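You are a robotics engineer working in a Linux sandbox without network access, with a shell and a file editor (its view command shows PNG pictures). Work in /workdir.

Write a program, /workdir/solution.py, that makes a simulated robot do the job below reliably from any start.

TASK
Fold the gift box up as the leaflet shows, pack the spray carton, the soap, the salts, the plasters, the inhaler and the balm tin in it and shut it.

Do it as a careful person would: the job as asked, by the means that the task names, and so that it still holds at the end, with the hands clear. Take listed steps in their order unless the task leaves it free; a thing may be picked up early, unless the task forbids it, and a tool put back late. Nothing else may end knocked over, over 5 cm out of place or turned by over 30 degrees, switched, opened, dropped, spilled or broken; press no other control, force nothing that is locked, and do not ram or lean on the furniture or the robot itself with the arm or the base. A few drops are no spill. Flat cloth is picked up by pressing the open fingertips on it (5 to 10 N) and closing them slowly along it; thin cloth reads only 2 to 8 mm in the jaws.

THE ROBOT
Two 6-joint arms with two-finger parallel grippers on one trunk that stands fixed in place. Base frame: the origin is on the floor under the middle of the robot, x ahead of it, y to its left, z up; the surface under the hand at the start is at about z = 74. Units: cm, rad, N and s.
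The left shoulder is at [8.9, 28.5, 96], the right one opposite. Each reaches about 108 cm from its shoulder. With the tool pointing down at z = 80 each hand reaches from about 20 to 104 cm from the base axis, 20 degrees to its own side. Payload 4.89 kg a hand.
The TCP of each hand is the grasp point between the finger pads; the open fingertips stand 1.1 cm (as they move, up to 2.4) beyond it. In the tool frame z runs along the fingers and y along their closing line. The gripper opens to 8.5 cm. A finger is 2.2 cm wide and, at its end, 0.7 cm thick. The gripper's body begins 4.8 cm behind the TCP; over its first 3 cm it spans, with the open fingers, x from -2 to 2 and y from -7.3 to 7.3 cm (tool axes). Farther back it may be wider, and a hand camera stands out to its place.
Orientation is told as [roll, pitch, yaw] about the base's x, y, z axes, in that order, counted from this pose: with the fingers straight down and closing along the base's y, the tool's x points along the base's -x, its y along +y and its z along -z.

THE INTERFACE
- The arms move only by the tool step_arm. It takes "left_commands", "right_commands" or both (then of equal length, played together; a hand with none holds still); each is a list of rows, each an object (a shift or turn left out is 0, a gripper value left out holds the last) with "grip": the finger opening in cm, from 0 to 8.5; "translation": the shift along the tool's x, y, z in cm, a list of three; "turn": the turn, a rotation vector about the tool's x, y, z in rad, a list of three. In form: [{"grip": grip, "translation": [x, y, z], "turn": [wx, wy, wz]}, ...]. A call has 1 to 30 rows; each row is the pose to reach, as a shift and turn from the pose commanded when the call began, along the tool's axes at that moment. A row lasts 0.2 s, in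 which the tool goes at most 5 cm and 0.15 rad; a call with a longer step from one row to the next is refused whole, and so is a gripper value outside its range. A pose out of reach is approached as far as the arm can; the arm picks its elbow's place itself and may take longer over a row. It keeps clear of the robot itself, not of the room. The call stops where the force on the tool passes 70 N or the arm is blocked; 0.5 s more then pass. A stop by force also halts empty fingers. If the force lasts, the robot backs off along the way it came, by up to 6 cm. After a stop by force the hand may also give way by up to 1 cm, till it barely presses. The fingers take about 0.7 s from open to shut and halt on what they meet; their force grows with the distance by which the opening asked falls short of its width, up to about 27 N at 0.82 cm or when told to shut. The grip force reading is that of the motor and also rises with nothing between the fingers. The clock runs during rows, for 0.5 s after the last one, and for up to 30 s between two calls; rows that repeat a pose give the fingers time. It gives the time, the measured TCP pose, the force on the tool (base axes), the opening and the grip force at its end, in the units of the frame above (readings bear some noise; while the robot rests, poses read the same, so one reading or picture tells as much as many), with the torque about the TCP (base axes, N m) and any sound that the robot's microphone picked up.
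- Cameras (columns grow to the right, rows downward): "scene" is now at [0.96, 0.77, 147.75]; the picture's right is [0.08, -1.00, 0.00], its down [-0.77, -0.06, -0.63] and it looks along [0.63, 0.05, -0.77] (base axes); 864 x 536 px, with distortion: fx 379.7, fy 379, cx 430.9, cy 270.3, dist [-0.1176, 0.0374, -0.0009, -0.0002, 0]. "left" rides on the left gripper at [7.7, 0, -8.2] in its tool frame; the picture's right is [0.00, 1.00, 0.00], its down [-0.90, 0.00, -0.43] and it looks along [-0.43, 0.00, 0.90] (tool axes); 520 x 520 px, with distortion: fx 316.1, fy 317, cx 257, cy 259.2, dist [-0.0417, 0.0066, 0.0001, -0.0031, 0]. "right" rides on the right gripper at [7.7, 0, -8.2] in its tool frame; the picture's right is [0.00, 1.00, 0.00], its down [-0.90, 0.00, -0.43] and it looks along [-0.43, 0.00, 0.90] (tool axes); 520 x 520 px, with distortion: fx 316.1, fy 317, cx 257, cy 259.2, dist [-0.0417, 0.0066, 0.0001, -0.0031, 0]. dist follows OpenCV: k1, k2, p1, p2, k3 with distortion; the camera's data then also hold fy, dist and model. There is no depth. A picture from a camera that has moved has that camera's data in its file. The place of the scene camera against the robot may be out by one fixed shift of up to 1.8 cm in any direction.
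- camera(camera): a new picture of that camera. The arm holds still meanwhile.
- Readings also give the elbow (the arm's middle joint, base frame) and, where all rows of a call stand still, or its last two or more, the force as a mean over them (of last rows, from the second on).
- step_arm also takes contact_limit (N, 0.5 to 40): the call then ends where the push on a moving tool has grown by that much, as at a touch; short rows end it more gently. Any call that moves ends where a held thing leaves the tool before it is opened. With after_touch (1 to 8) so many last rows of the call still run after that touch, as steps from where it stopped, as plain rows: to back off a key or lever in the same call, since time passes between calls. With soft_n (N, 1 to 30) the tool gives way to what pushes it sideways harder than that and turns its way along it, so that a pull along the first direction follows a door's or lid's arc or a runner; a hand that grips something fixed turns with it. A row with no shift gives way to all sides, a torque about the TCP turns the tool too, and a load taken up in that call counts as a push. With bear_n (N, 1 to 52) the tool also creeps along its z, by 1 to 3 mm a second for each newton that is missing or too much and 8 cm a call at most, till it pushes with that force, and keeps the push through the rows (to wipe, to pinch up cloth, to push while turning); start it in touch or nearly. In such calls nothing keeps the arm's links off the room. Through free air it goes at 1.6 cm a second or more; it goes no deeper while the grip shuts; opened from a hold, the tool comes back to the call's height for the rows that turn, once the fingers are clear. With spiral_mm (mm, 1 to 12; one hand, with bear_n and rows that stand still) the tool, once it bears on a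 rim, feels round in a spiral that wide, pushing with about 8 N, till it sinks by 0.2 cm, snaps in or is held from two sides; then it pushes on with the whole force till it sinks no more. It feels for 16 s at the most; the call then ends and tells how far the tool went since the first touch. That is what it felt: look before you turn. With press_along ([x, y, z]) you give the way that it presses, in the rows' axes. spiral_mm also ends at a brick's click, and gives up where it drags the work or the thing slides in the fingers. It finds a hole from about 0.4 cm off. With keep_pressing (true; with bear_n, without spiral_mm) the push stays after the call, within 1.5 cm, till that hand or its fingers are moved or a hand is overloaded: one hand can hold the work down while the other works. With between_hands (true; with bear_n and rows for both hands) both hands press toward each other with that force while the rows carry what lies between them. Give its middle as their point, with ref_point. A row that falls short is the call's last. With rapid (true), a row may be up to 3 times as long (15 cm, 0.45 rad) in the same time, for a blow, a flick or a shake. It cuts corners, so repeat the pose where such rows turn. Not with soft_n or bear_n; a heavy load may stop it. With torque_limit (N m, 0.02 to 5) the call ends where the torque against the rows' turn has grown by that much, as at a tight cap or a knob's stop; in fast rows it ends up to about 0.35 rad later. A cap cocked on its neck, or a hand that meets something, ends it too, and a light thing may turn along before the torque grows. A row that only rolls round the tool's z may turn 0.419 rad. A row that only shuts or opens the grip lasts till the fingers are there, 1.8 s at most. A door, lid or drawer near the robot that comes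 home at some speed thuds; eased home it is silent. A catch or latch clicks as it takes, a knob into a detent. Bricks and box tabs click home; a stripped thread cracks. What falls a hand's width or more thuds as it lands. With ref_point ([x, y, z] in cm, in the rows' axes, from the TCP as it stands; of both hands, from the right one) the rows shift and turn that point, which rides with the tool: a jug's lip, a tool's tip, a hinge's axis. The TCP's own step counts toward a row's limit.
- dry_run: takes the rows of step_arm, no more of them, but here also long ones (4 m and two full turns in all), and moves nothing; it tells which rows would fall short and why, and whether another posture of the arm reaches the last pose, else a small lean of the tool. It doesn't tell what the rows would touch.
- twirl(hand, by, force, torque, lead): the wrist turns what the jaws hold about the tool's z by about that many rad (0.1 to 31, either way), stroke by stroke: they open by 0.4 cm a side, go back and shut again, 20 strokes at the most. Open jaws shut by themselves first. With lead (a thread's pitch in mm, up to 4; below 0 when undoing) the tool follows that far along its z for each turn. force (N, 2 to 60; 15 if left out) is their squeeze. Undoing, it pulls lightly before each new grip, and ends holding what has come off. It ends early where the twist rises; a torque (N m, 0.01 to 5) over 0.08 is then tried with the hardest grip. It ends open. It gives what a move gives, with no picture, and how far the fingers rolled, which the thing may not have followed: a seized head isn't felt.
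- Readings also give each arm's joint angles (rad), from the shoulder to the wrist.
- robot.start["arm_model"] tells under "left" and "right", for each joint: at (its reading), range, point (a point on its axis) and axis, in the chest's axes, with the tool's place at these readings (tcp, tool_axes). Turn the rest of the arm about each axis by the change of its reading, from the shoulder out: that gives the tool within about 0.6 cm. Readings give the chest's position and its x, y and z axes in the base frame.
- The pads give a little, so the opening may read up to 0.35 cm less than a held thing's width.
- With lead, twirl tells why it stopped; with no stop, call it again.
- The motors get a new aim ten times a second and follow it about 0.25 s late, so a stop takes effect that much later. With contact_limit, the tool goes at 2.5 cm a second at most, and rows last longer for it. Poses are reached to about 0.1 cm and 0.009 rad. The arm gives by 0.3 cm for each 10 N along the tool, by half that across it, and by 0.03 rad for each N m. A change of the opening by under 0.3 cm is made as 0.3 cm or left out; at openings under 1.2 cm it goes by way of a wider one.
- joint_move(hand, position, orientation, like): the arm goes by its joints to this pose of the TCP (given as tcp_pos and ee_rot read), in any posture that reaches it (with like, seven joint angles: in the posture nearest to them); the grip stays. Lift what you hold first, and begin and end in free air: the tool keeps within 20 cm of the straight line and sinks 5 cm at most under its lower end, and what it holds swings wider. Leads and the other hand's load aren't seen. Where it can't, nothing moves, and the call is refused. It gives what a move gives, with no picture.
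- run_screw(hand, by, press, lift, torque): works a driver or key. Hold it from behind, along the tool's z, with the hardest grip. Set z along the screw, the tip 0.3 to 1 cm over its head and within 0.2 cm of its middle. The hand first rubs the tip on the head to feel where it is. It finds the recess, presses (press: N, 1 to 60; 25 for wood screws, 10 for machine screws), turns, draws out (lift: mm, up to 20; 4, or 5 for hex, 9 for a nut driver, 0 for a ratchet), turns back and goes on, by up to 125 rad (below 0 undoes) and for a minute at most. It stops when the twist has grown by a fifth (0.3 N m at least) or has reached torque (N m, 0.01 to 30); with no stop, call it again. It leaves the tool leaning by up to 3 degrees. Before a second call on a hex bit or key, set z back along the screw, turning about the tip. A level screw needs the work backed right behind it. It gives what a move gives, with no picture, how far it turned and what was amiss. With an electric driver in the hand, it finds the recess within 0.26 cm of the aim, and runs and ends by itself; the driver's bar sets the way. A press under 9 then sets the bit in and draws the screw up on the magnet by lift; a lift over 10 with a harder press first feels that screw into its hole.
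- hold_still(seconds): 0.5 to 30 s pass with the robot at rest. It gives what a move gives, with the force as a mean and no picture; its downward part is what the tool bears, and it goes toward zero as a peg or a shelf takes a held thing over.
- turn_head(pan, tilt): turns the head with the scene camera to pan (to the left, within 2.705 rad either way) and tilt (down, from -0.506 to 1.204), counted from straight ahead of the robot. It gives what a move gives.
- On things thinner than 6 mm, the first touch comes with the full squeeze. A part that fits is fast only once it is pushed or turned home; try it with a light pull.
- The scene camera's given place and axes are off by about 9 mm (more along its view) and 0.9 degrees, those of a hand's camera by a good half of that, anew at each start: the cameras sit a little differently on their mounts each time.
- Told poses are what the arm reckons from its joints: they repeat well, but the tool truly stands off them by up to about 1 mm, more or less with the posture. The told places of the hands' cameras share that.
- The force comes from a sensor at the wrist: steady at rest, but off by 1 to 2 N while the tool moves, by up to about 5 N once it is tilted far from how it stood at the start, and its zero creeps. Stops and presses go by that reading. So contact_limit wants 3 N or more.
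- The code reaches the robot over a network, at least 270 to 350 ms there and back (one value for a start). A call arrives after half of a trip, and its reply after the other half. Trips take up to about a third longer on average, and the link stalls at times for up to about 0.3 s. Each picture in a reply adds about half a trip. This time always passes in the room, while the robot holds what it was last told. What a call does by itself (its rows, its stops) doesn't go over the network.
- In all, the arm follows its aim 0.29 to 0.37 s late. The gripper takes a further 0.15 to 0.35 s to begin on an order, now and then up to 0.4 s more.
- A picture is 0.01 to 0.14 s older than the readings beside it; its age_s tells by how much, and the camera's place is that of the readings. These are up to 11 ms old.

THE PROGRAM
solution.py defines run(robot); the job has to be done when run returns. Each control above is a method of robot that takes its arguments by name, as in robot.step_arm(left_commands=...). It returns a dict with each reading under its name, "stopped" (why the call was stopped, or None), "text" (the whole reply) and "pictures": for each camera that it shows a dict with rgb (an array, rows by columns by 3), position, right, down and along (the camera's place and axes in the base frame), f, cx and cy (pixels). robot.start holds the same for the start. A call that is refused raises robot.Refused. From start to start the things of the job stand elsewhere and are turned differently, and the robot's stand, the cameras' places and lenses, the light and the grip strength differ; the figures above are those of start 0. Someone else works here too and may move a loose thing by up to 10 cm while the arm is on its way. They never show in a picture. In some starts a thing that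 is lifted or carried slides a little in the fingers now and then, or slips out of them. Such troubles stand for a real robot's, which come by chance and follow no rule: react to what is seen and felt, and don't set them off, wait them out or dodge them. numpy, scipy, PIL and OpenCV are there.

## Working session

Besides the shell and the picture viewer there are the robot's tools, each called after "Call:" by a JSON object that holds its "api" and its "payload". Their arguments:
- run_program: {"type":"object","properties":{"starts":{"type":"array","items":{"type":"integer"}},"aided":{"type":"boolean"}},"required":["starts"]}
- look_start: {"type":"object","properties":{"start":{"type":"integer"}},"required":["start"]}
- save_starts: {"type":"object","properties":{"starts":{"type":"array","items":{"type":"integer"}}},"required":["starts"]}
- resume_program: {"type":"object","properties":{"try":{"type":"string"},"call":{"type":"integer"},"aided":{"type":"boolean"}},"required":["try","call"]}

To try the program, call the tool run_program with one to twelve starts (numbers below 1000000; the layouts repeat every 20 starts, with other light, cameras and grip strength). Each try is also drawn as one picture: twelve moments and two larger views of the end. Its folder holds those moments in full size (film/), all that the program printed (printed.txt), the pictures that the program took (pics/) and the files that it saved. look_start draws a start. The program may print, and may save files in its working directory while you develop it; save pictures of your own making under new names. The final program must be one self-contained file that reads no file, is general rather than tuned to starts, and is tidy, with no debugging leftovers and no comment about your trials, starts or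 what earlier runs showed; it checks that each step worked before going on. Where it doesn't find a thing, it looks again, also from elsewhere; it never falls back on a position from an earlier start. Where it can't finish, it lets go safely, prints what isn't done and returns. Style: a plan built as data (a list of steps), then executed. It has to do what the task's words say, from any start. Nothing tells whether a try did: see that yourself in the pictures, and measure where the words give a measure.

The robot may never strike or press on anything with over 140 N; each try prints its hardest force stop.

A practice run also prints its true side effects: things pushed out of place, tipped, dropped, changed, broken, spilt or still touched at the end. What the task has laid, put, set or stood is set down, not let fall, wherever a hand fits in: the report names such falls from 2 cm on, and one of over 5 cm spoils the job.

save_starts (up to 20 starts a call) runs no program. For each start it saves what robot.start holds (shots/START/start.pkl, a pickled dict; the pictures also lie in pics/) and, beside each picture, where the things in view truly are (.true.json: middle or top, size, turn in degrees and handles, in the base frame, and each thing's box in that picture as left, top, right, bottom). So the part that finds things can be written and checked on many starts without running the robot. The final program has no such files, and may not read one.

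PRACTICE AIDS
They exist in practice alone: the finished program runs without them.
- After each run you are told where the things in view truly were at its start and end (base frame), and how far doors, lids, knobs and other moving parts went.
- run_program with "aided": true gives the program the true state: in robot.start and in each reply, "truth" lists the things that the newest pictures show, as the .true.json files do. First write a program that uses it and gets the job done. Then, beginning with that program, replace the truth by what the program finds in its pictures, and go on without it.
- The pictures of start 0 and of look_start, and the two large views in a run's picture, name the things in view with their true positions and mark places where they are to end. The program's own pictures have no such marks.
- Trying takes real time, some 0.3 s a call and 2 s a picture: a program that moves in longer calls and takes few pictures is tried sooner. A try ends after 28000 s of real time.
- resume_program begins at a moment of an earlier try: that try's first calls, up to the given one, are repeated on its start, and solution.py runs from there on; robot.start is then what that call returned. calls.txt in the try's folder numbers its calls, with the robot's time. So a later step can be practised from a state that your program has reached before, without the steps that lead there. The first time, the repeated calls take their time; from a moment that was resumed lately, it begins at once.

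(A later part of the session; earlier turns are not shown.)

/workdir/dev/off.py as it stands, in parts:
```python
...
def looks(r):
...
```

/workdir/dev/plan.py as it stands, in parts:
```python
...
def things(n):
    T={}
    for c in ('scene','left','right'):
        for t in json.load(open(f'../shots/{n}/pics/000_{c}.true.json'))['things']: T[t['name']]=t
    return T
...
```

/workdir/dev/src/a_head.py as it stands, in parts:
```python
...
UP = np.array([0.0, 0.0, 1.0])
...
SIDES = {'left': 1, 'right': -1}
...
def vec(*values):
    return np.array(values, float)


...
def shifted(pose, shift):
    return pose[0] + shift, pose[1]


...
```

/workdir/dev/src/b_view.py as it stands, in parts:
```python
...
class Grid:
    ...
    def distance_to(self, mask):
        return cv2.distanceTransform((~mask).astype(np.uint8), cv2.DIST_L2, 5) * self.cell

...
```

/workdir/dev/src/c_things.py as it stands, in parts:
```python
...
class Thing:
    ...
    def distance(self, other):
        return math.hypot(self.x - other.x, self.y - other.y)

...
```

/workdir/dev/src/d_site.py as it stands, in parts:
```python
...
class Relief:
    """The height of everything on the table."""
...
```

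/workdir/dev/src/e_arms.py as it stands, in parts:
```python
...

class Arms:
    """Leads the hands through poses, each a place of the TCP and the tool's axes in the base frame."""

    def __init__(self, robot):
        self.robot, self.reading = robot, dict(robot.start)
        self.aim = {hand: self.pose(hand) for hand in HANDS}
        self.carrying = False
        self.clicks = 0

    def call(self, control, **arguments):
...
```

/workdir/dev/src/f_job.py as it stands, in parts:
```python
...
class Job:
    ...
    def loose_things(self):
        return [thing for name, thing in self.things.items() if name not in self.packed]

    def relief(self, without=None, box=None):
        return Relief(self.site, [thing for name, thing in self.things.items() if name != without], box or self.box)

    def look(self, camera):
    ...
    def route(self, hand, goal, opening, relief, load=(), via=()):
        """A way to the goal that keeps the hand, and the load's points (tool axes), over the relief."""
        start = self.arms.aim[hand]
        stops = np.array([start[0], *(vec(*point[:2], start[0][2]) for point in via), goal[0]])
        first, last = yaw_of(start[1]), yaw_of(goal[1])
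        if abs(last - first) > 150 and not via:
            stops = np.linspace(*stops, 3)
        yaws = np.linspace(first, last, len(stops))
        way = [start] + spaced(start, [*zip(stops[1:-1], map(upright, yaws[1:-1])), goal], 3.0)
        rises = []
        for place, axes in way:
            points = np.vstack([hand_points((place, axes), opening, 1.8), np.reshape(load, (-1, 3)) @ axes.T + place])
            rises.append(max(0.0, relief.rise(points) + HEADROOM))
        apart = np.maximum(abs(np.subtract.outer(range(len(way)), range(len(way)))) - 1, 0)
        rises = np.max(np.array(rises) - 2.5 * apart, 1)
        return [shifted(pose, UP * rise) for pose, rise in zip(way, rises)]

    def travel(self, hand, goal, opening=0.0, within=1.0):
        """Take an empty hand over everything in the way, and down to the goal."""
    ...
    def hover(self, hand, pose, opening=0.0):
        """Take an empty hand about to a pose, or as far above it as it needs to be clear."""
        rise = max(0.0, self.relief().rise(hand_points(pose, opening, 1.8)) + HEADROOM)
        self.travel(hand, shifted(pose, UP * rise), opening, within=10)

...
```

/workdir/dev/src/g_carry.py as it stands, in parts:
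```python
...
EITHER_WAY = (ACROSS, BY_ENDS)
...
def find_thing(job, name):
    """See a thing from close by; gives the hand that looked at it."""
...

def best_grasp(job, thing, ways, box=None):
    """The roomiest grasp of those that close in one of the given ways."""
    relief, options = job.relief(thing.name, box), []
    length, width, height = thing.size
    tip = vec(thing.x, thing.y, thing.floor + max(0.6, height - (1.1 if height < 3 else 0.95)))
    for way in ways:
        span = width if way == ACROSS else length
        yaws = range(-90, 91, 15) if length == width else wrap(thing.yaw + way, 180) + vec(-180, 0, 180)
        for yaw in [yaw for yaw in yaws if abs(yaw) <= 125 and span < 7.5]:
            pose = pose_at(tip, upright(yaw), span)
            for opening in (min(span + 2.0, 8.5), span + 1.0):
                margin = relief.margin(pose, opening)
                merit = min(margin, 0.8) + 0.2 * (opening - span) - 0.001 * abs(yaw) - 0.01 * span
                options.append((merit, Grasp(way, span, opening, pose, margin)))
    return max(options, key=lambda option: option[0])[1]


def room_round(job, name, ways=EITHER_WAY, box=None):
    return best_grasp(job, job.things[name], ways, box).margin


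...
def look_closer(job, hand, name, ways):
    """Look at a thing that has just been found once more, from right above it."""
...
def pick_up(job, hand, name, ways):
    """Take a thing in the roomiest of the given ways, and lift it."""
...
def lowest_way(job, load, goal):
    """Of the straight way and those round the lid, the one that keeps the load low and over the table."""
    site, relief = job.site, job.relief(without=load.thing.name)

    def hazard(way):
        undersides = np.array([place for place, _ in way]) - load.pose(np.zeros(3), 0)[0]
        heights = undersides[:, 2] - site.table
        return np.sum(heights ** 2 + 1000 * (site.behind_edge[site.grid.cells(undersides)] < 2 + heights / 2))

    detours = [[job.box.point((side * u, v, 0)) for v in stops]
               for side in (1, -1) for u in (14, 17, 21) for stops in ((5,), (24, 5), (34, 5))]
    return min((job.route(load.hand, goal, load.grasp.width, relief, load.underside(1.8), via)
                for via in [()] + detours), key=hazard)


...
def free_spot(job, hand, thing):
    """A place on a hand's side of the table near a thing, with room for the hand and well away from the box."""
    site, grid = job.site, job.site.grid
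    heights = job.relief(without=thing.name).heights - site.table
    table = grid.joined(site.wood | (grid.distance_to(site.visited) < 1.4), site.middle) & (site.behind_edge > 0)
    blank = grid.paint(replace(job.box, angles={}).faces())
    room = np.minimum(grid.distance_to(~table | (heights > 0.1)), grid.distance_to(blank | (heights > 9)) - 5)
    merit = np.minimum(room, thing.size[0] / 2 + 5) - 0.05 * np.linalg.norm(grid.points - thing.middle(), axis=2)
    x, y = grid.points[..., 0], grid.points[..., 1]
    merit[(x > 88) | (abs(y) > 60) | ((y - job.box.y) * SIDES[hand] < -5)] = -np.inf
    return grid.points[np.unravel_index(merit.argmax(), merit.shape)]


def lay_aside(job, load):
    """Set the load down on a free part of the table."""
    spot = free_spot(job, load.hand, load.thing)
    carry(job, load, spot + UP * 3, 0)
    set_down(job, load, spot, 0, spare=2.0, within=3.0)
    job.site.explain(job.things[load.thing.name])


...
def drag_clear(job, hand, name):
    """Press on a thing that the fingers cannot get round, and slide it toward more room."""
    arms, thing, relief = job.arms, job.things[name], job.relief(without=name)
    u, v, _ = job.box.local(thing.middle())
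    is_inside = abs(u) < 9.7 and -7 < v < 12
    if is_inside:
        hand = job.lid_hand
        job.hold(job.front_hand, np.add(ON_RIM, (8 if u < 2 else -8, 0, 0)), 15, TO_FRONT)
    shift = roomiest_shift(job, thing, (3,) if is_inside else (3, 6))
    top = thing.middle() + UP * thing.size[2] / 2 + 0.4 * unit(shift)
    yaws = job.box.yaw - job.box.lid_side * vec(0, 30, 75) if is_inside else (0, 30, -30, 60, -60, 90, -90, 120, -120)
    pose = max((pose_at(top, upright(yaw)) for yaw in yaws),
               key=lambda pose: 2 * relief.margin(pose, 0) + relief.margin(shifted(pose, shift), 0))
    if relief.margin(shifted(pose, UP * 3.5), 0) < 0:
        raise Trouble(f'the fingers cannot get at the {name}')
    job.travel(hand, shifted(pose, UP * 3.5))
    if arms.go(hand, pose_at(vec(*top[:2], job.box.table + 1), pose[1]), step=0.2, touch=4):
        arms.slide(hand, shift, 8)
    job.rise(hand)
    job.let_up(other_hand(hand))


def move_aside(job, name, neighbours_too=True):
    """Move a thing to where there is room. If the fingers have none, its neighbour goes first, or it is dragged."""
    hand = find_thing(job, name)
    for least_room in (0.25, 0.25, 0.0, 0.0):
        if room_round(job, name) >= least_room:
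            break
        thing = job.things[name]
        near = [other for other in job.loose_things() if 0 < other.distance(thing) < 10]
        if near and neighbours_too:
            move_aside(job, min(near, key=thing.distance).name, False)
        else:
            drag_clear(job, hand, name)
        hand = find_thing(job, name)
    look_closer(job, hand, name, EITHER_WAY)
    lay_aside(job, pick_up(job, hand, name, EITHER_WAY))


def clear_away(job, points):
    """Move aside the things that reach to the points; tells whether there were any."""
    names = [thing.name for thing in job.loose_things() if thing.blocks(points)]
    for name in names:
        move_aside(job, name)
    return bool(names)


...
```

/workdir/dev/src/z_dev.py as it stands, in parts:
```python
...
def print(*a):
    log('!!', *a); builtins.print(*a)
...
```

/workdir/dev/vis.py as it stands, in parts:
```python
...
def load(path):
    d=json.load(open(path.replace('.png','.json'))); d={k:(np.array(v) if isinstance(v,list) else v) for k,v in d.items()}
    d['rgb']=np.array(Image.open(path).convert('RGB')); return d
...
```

```bash
cd /workdir/dev; awk '/^18 /,/^20 /' ../runs/080_start41/log.txt | cut -c1-420; cat t_dr.py; python3 - <<'E'
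import pickle,numpy as np
f=open('../runs/080_start41/looks.pkl','rb')
L=[]
while 1:
    try: L.append(pickle.load(f))
    except EOFError: break
for l in L:
  if 302<l['call']<420:
    s=l['state']['things'].get('balm tin'); t=l['truth'].get('balm tin');u=l['truth'].get('soap')
    print(l['call'],l['camera'],np.round(l['pose'][l['camera']][0],0) if l['camera']!='scene' else '', 'est',round(s['x'],1),round(s['y'],1),round(s['score'],2),'true',t and t['centre'],'soap',u and u['centre'])
E
```

```text
18 pack the soap: call 302 t 739
   seat 314 balm  0.00 [ 0.   -0.05 -0.01] tilt 0
!! pack the soap: the fingers have not closed on the middle of the balm tin
   drag 341 left [ 34.21 -24.2    1.99] [0.99 3.47 7.4 ]
   seat 350 soap 0.00 [-0.08 -0.05  0.01] tilt 0
   seat 364 soap 0.00 [ 0.09 -0.04  0.04] tilt 0
   pic 367 ok 80 8 err 0.08 0.19 -0.0 wt 86/81
   seat 367 soap 0.01 [0.02 0.   0.01] tilt 0
   placed 372 soap True 0.86 0.08 [0.01 0.   0.01] tilt 0
19 pack the balm tin: call 372 t 885
   off 373 left 0.0 cm 0.0 deg [0.1 0.  0.3] [0. 0. 0.] ['left hand out of reach, approached as far as the arm can: row 17 (row 17: joint 3 at its end (1 is at the shoulder); short by 2.0 cm and 0.017 rad)', "left joints allow a turn about the tool's z of: [2.967, -2.967]"] [0.02 1.11 0.   0.11 1.23 1.57 0.08]
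!! pack the balm tin: the left hand does not reach its goal
   off 379 left 0.0 cm 0.0 deg [ 0.  -0.2  0.7] [0. 0. 0.] ['left hand out of reach, approached as far as the arm can: row 3 (row 3: joint 3 at its end (1 is at the shoulder); short by 2.6 cm and 0.017 rad)', "left joints allow a turn about the tool's z of: [2.967, -2.967]"] [0.   1.17 0.   0.05 1.22 1.57 0.05]
!! pack the balm tin: the left hand does not reach its goal
   off 385 left 0.0 cm 0.0 deg [0.6 0.3 0.7] [0. 0. 0.] ['left hand out of reach, approached as far as the arm can: row 2 (row 2: joint 3 at its end (1 is at the shoulder); short by 0.9 cm and 0.0 rad)', "left joints allow a turn about the tool's z of: [2.967, -2.967]"] [-0.01  1.2   0.    0.02  1.23  1.57  0.04]
!! pack the balm tin: the left hand does not reach its goal
   off 391 left 0.0 cm 0.0 deg [ 0.2 -0.2  0.4] [0. 0. 0.] ['left hand out of reach, approached as far as the arm can: row 2 (row 2: joint 3 at its end (1 is at the shoulder); short by 1.0 cm and 0.0 rad)', "left joints allow a turn about the tool's z of: [2.967, -2.967]"] [-0.02  1.22  0.    0.02  1.25  1.57  0.02]
   seat 398 balm  0.00 [-0.08 -0.03 -0.01] tilt 0
   pic 402 ok 108 8 err 0.10 0.22 -0.1 wt 85/81
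   seat 402 balm  0.00 [-0.04  0.05  0.01] tilt 0
   placed 407 balm  True 0.92 0.03 [0.01 0.03 0.01] tilt 0
20 pack the inhaler: call 407 t 946
from off import *
import re
r=sys.argv[1]; L=looks(r); last={}
for l in L:
    j=fake(l['state']); T=l['truth']; o=[]
    for n in KINDS:
        if n in T:
            c=j.box.local(vec(*T[n]['centre']))
            if n not in last or np.linalg.norm(c-last[n])>0.3:
                if np.linalg.norm(c[:2])<28: o.append('%s %s t%s'%(n[:5],c,T[n].get('tilt')))
                last[n]=c
    bw=T.get('gift box back wall',{}).get('now')
    if bw and abs(bw-last.get('bw',0))>1.5: o.append('bw %.0f'%bw); last['bw']=bw
    if o: print(l['call'],*o)
304 left [ 89.  27. 102.] est 91.9 34.9 1.0 true [91.9, 35.0, 74.9] soap [87.4, 26.8, 75.0]
306 left [ 89.  27. 102.] est 91.9 34.9 1.0 true [91.9, 35.0, 74.9] soap [87.4, 26.8, 75.0]
308 left [94. 35. 93.] est 91.9 34.9 1.0 true [91.9, 35.0, 74.9] soap [87.4, 26.8, 75.0]
310 left [92. 35. 84.] est 91.9 34.8 1.0 true [91.9, 35.0, 74.9] soap [87.4, 26.8, 75.0]
314 left [92. 35. 77.] est 91.9 34.9 1.0 true [91.9, 34.8, 74.9] soap [87.4, 26.8, 75.0]
322 left [ 89.  26. 102.] est 87.8 36.7 1.0 true [87.7, 36.7, 74.9] soap [87.4, 26.8, 75.0]
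324 left [90. 37. 93.] est 87.8 36.6 1.0 true [87.7, 36.7, 74.9] soap [87.4, 26.8, 75.0]
326 left [88. 36. 84.] est 87.8 36.5 1.0 true [87.7, 36.7, 74.9] soap [87.4, 26.8, 75.0]
336 left [ 89.  27. 102.] est 87.7 36.5 1.0 true [96.8, 34.2, 74.9] soap [87.4, 26.8, 75.0]
338 left [ 89.  27. 102.] est 96.7 34.1 1.0 true [96.8, 34.2, 74.9] soap [87.4, 26.8, 75.0]
344 left [ 89.  27. 102.] est 96.7 34.1 1.0 true [96.8, 34.2, 74.9] soap [84.4, 31.9, 75.0]
346 left [84. 32. 84.] est 96.7 34.1 1.0 true [96.8, 34.2, 74.9] soap [84.4, 31.9, 75.0]
350 left [85. 32. 77.] est 96.7 34.1 1.0 true [96.8, 34.2, 74.9] soap [84.6, 31.8, 75.0]
358 left [86. 34. 93.] est 96.7 34.1 1.0 true [96.8, 34.2, 74.9] soap [84.3, 33.6, 75.0]
360 left [84. 33. 84.] est 96.7 34.1 1.0 true [96.8, 34.2, 74.9] soap [84.3, 33.6, 75.0]
364 left [84. 34. 77.] est 96.7 34.1 1.0 true [96.8, 34.2, 74.9] soap [84.3, 33.5, 75.0]
367 left [58. -2. 84.] est 96.7 34.1 1.0 true [96.8, 34.2, 74.9] soap [58.0, -1.6, 82.0]
372 left [58. -2. 87.] est 96.7 34.1 1.0 true [96.8, 34.2, 74.9] soap [57.9, -1.6, 75.3]
392 left [ 93.  30. 100.] est 96.7 34.1 1.0 true [96.8, 34.2, 74.9] soap [57.9, -1.6, 75.3]
394 left [97. 34. 84.] est 96.7 34.1 1.0 true [96.8, 34.2, 74.9] soap [57.9, -1.6, 75.3]
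398 left [97. 34. 77.] est 96.8 34.1 1.0 true [96.8, 34.0, 74.9] soap [57.9, -1.6, 75.3]
402 left [53. -3. 84.] est 53.2 -3.3 1.0 true [53.2, -3.2, 82.3] soap [57.9, -1.6, 75.3]
407 left [53. -3. 87.] est 53.0 -3.1 1.0 true [53.0, -3.1, 75.2] soap [57.9, -1.6, 75.3]
410 right [ 61. -37.  93.] est 53.0 -3.1 1.0 true [53.0, -3.1, 75.2] soap [57.9, -1.6, 75.3]
412 right [ 60. -37.  84.] est 53.0 -3.1 1.0 true [53.0, -3.1, 75.2] soap [57.9, -1.6, 75.3]
416 right [ 60. -37.  77.] est 53.0 -3.1 1.0 true [53.0, -3.1, 75.2] soap [57.9, -1.6, 75.3]
419 right [56.  2. 84.] est 53.0 -3.1 1.0 true [53.0, -3.1, 75.2] soap [57.9, -1.6, 75.3]
```

```bash
cd /workdir/dev; python3 - <<'E'
import pickle,glob,numpy as np
np.set_printoptions(suppress=True,precision=2)
s=pickle.load(open(sorted(glob.glob('/workdir/shots/*/start.pkl'))[0],'rb'))
m=s['arm_model']['left']
for k,v in m.items():
    if k=='joints' or isinstance(v,list) and isinstance(v[0],dict):
        for j in v: print(j)
    else: print(k,v)
E
```

```text
at [-0.21276, 0.23894, 0.0, 1.62211, 1.86279, 1.5701, -0.2131]
range [[-2.96706, 2.96706], [-1.65806, 1.95477], [0.0, 0.0], [0.03491, 2.86234], [-1.15192, 4.76475], [-2.96706, 2.96706], [-3.05433, 3.05433]]
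point [[6.0, 42.0, 0.0], [8.91, 28.51, 0.0], [8.91, 28.51, 0.0], [15.98, 43.44, 41.29], [52.69, 51.37, 30.07], [55.37, 38.95, 30.07], [65.17, 41.06, 20.09]]
axis [[0.0, 0.0, -1.0], [-0.2111, 0.9775, 0.0], [0.0, 0.0, 0.0], [-0.2111, 0.9775, 0.0], [0.2111, -0.9775, 0.0], [0.9775, 0.2111, 0.0016], [-0.0017, 0.0004, 1.0]]
slides [False, False, False, False, False, False, False]
tcp [65.19, 41.05, 5.88]
tool_axes [[-1.0, 0.0004, -0.0017], [0.0004, 1.0, -0.0004], [0.0017, -0.0004, -1.0]]
```

```bash
cd /workdir/dev; python3 - <<'E'
import json,glob,numpy as np
K=['spray carton','soap','salts','plasters','inhaler','balm tin']
for s in range(20):
    T={}
    for f in glob.glob('/workdir/shots/%d/pics/*.true.json'%s)+glob.glob('/workdir/shots/%d/*.true.json'%s):
        j=json.load(open(f)); j=j if isinstance(j,list) else j.get('things',j)
        for t in j:
            if t['name'] in K: T[t['name']]=t['centre']
    print(s,len(T),[(n[:5],c[:2],round(float(np.hypot(c[0]-6,abs(c[1])-42)),0)) for n,c in T.items() if np.hypot(c[0]-6,abs(c[1])-42)>78])
E
grep -l . /workdir/runs/0[5-8]*/printed.txt | xargs grep -h "" | sed 's/^[^:]*: //' | sort | uniq -c | sort -rn | head -30
```

```text
0 6 []
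1 6 [('soap', [87.4, 26.8], 83.0), ('plast', [83.4, -31.8], 78.0), ('balm ', [91.9, 35.0], 86.0)]
2 6 []
3 6 []
4 6 [('spray', [83.0, 22.7], 79.0), ('inhal', [85.9, -34.1], 80.0)]
5 6 []
6 6 []
7 6 []
8 6 [('inhal', [83.6, -34.1], 78.0)]
9 6 []
10 6 [('soap', [81.3, 21.4], 78.0)]
11 6 []
12 6 []
13 6 [('soap', [85.3, 33.6], 80.0)]
14 6 []
15 6 []
16 6 []
17 6 []
18 6 [('salts', [90.9, -30.2], 86.0), ('balm ', [88.0, 33.1], 82.0)]
19 6 []
     31 the box is not where or as it should be
     25 dropped for a test
     13 it has slipped out of the fingers
      9 the tabs have not clicked
      7 the balm tin is not to be seen
      7 click the tabs home; fold the far wing in; fold the near wing in; fold the flap in; raise the back wall and the lid; pack the soap; pack the balm tin; pack the inhaler; pack the plasters; pack the salts; pack the spray carton; shut the lid
      6 the fingers have not closed on the middle of the soap
      5 the soap is not to be seen
      5 the left hand does not reach its goal
      5 the back wall has not stayed up
      4 the fingers meet something above the inhaler
      4 the fingers have not closed on the middle of the balm tin
      4 the fingers cannot get at the plasters
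      4 the finger has slipped off the near wing
      4 the balm tin is not in the fingers
      3 there is no room for the fingers round the soap
      3 the spray carton is not in the fingers
      3 the salts is not to be seen
      3 the finger has slipped off the far side
      3 pack the soap; pack the balm tin; pack the inhaler; pack the plasters; pack the salts; pack the spray carton; shut the lid
      2 the plasters is not in the fingers
      2 the near wing has sprung back too far
      2 the inhaler is not in the fingers
      2 the hand does not get on
      2 the finger has slipped off the near side
      2 the finger has slipped off the inner wall
      2 the finger does not find the edge of the near wing
      2 the finger does not find the edge of the near side
      2 the finger does not find the edge of the far wing
      2 stopped for a test
```

```bash
cd /workdir/dev; python3 - <<'E'
import re
def sub(p,a,b,n=1):
    s=open(p).read(); assert s.count(a)>=1,(p,a); open(p,'w').write(s.replace(a,b))
sub('src/e_arms.py','''class Arms:
''','''def within_reach(hand, pose):
    """A pose with the fingers down, drawn in toward the arm's base if the arm is too short for it."""
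    place, axes = pose
    outward = place - vec(6, SIDES[hand] * 42, place[2])
    reach = np.interp(place[2], (72, 85, 100, 115), (92.3, 91.2, 87.3, 80))
    return place - outward * max(0.0, 1 - reach / np.linalg.norm(outward)), axes


class Arms:
''')
p='src/f_job.py'
sub(p,'''    def relief(self, without=None, box=None):
        return Relief(self.site, [thing for name, thing in self.things.items() if name != without], box or self.box)
''','''    def relief(self, without=(), box=None):
        return Relief(self.site, [thing for name, thing in self.things.items() if name not in without], box or self.box)
''')
sub(p,"return [shifted(pose, UP * rise) for pose, rise in zip(way, rises)]","return [within_reach(hand, shifted(pose, UP * rise)) for pose, rise in zip(way, rises)]")
sub(p,"self.travel(hand, shifted(pose, UP * rise), opening, within=10)","self.travel(hand, within_reach(hand, shifted(pose, UP * rise)), opening, within=10)")
p='src/g_carry.py'
sub(p,'''def best_grasp(job, thing, ways, box=None):
    """The roomiest grasp of those that close in one of the given ways."""
    relief, options = job.relief(thing.name, box), []
''','''def best_grasp(job, thing, ways, box=None, without=()):
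    """The roomiest grasp of those that close in one of the given ways."""
    relief, options = job.relief([thing.name, *without], box), []
''')
sub(p,'''def room_round(job, name, ways=EITHER_WAY, box=None):
    return best_grasp(job, job.things[name], ways, box).margin
''','''def room_round(job, name, ways=EITHER_WAY, box=None, without=()):
    return best_grasp(job, job.things[name], ways, box, without).margin
''')
sub(p,"without=load.thing.name)","without=[load.thing.name])")
sub(p,"without=thing.name)","without=[thing.name])")
sub(p,"without=name)","without=[name])")
sub(p,'''    room = grid.distance_to((job.relief(without=[thing.name]).heights > job.box.table + 1) | (job.site.behind_edge < 0))
''','''    taken = job.relief(without=[thing.name]).heights > job.box.table + 1
    room = grid.distance_to(taken | (job.site.behind_edge < 0))
''')
s=open(p).read()
a=s.index('def move_aside('); b=s.index('def clear_away(')
s=s[:a]+'''def get_at(job, name, neighbours_too=True):
    """Find a thing and give the fingers room, by moving its neighbours or dragging it; gives the hand to take it."""
    for least_room in (0.25, 0.25, 0.0, 0.0):
        hand = find_thing(job, name)
        if room_round(job, name) >= least_room:
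            return hand
        by_distance = sorted(job.loose_things(), key=job.things[name].distance)
        near = [other.name for other in by_distance if 0 < other.distance(job.things[name]) < 10]
        if neighbours_too and room_round(job, name, without=near) >= least_room:
            move_aside(job, near[0], False)
        else:
            drag_clear(job, hand, name)
    return find_thing(job, name)


def move_aside(job, name, neighbours_too=True):
    """Move a thing to where there is room."""
    hand = get_at(job, name, neighbours_too)
    look_closer(job, hand, name, EITHER_WAY)
    lay_aside(job, pick_up(job, hand, name, EITHER_WAY))


'''+s[b:]
s=s.replace('''    hand = find_thing(job, name)
    if room_round(job, name, (way,)) < 0.25:
''','''    hand = get_at(job, name)
    if room_round(job, name, (way,)) < 0.25:
''')
open(p,'w').write(s)
E
grep -n "relief(" src/*.py t_*.py | grep -v "relief()" | cut -c1-170; awk 'length>120' src/[a-y]*.py; ./mk dev from=080_start41:18
```

```text
src/f_job.py:31:    def relief(self, without=(), box=None):
src/g_carry.py:84:    relief, options = job.relief([thing.name, *without], box), []
src/g_carry.py:150:    site, relief = job.site, job.relief(without=[load.thing.name])
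src/g_carry.py:194:    heights = job.relief(without=[thing.name]).heights - site.table
src/g_carry.py:230:    taken = job.relief(without=[thing.name]).heights > job.box.table + 1
src/g_carry.py:243:    arms, thing, relief = job.arms, job.things[name], job.relief(without=[name])
t_drag.py:5:rel=j.relief(without='soap'); top=t.middle()+UP
t_way.py:10:        d=j.route(hand,goal,g.width,j.relief(without=name),load.underside(1.8))
080_start41 call 302
```

Call:
{"api": "resume_program", "payload": {"try": "080_start41", "call": 302, "aided": true}}

```text
start 41: the program ran to its end; ended at 1110 s after 149 calls; force stops 0; side effects: none; picture: runs/081_start41/film.png
truly, at the start (base frame, cm): gift box middle [59.9, -1.2, 74.1], turned -163.0 degrees; spray carton middle [58.0, 36.4, 75.6], turned -109.0 degrees; gift box inside top [59.9, -1.3, 74.3], turned -163.0 degrees; soap middle [87.4, 26.8, 75.0], turned -142.0 degrees; salts middle [48.0, -22.1, 75.1], turned 57.0 degrees; plasters middle [83.4, -31.8, 74.8], turned -126.0 degrees; inhaler middle [59.5, -36.6, 75.1], turned 45.0 degrees; balm tin middle [91.9, 35.0, 74.9], turned -91.0 degrees; gift box inner wall middle [55.5, 13.2, 74.1], turned to -0.0 degrees (shut 90.0, open 0.0); gift box left front ear middle [68.5, 11.7, 74.1], turned to -0.0 degrees (shut 90.0, open 0.0); gift box wall top middle [56.3, 10.6, 74.1], turned to -0.0 degrees (shut 90.0, open 0.0); gift box right back ear middle [51.2, -13.8, 74.1], turned to 0.0 degrees (shut 90.0, open 0.0); gift box right lid wing middle [54.9, -22.5, 74.1], turned to 0.0 degrees (shut 90.0, open 0.0); gift box front wall middle [57.1, 8.0, 74.1], turned to -0.0 degrees (shut 90.0, open 0.0); gift box back wall middle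 [62.7, -10.3, 74.1], turned to -0.0 degrees (shut 90.0, open 0.0); gift box lid middle [65.3, -19.0, 74.1], turned to -0.0 degrees (shut 90.0, open 0.0)
truly, at the end (base frame, cm): gift box middle [59.1, -1.5, 74.1], turned -162.0 degrees; gift box inside top [59.1, -1.7, 74.3], turned -162.0 degrees; yellow sample bottle middle [55.6, -50.0, 77.5], turned -105.0 degrees; purple sample bottle middle [66.6, -49.0, 77.5], turned -78.0 degrees; red sample bottle middle [60.6, -57.0, 77.5], turned -87.0 degrees; gift box right back ear middle [54.5, -10.1, 76.6], turned to 89.8 degrees (shut 90.0, open 0.0); gift box wall top middle [57.0, 5.0, 79.0], turned to 81.1 degrees (shut 90.0, open 0.0); gift box front wall middle [56.9, 5.3, 76.6], turned to 89.5 degrees (shut 90.0, open 0.0); gift box inner wall middle [57.1, 4.7, 76.7], turned to 98.0 degrees (shut 90.0, open 0.0); blue sample bottle middle [54.6, -64.0, 77.5], turned -69.0 degrees; gift box back wall middle [61.3, -8.4, 76.6], turned to 87.6 degrees (shut 90.0, open 0.0); gift box lid flap middle [57.3, 4.2, 76.3], turned to 84.5 degrees (shut 90.0, open 0.0); gift box right front ear middle [50.6, 3.0, 76.6], turned to 89.6 degrees (shut 90.0, open 0.0); green sample bottle middle [72.6, -58.0, 77.5], turned -96.0 degrees; gift box right lid wing middle [50.7, -4.7, 76.8], turned to 97.1 degrees (shut 90.0, open 0.0); gift box right side middle [49.9, -4.4, 76.6], turned to 89.7 degrees (shut 90.0, open 0.0)
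truly, parts that move: gift box inner wall turns from 90 (shut) to 0 (open) degrees: -0 at the start, -0.2 to 110.1 on the way, 98 at the end; gift box left front ear turns from 90 (shut) to 0 (open) degrees: -0 at the start, -21.9 to 144.9 on the way, 89.6 at the end; gift box wall top turns from 90 (shut) to 0 (open) degrees: -0 at the start, -0.5 to 98.3 on the way, 81.1 at the end; gift box right back ear turns from 90 (shut) to 0 (open) degrees: 0 at the start, -19.6 to 144.8 on the way, 89.8 at the end; gift box right lid wing turns from 90 (shut) to 0 (open) degrees: 0 at the start, 0 to 167.1 on the way, 97.1 at the end; gift box front wall turns from 90 (shut) to 0 (open) degrees: -0 at the start, -0 to 90.9 on the way, 89.5 at the end; gift box back wall turns from 90 (shut) to 0 (open) degrees: -0 at the start, -0.2 to 88.1 on the way, 87.6 at the end; gift box lid turns from 90 (shut) to 0 (open) degrees: -0 at the start, -0.2 to 95.2 on the way, 95.2 at the end
pack the soap: the fingers have not closed on the middle of the soap
```

```bash
cd /workdir/dev; grep -v "pic .* ok\|seat" ../runs/081_start41/log.txt | cut -c1-200; ./mk dev
```

```text
18 pack the soap: call 302 t 740
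   drag 307 left [ 32.31 -23.41   2.01] [2.45 3.83 9.1 ]
!! pack the soap: the fingers have not closed on the middle of the soap
   drag 325 left [ 34.25 -19.83   1.99] [3.08 0.56 6.7 ]
   placed 342 soap True 0.87 0.08 [0.01 0.01 0.01] tilt 0
19 pack the balm tin: call 342 t 841
   placed 358 balm  True 0.91 0.03 [-0.06 -0.06  0.01] tilt 0
20 pack the inhaler: call 358 t 879
   placed 375 inhal True 0.96 0.00 [-0.03 -0.13  0.01] tilt 0
21 pack the plasters: call 375 t 919
   placed 391 plast True 0.98 0.00 [ 0.04 -0.01 -0.04] tilt 0
22 pack the salts: call 391 t 958
   placed 408 salts True 0.99 0.00 [0.08 0.09 0.01] tilt 0
23 pack the spray carton: call 408 t 1001
   placed 425 spray True 0.96 0.01 [ 0.13 -0.   -0.04] tilt 0
24 shut the lid: call 425 t 1040
   in box spra [-1.87  3.92  1.9 ] 0 t0 soap [-1.11 -0.14  1.3 ] -1 t0 salt [4.58 3.44 1.4 ] 0 t0 plas [ 5.04 -1.35  1.1 ] -1 t0 inha [-2.4  -4.01  1.4 ] -1 t0 balm [-6.2  -0.28  1.2 ] -2 t0
   lidforce 1@10.9 1@7.2 3@6.4 3@5.5 8@5.2
```

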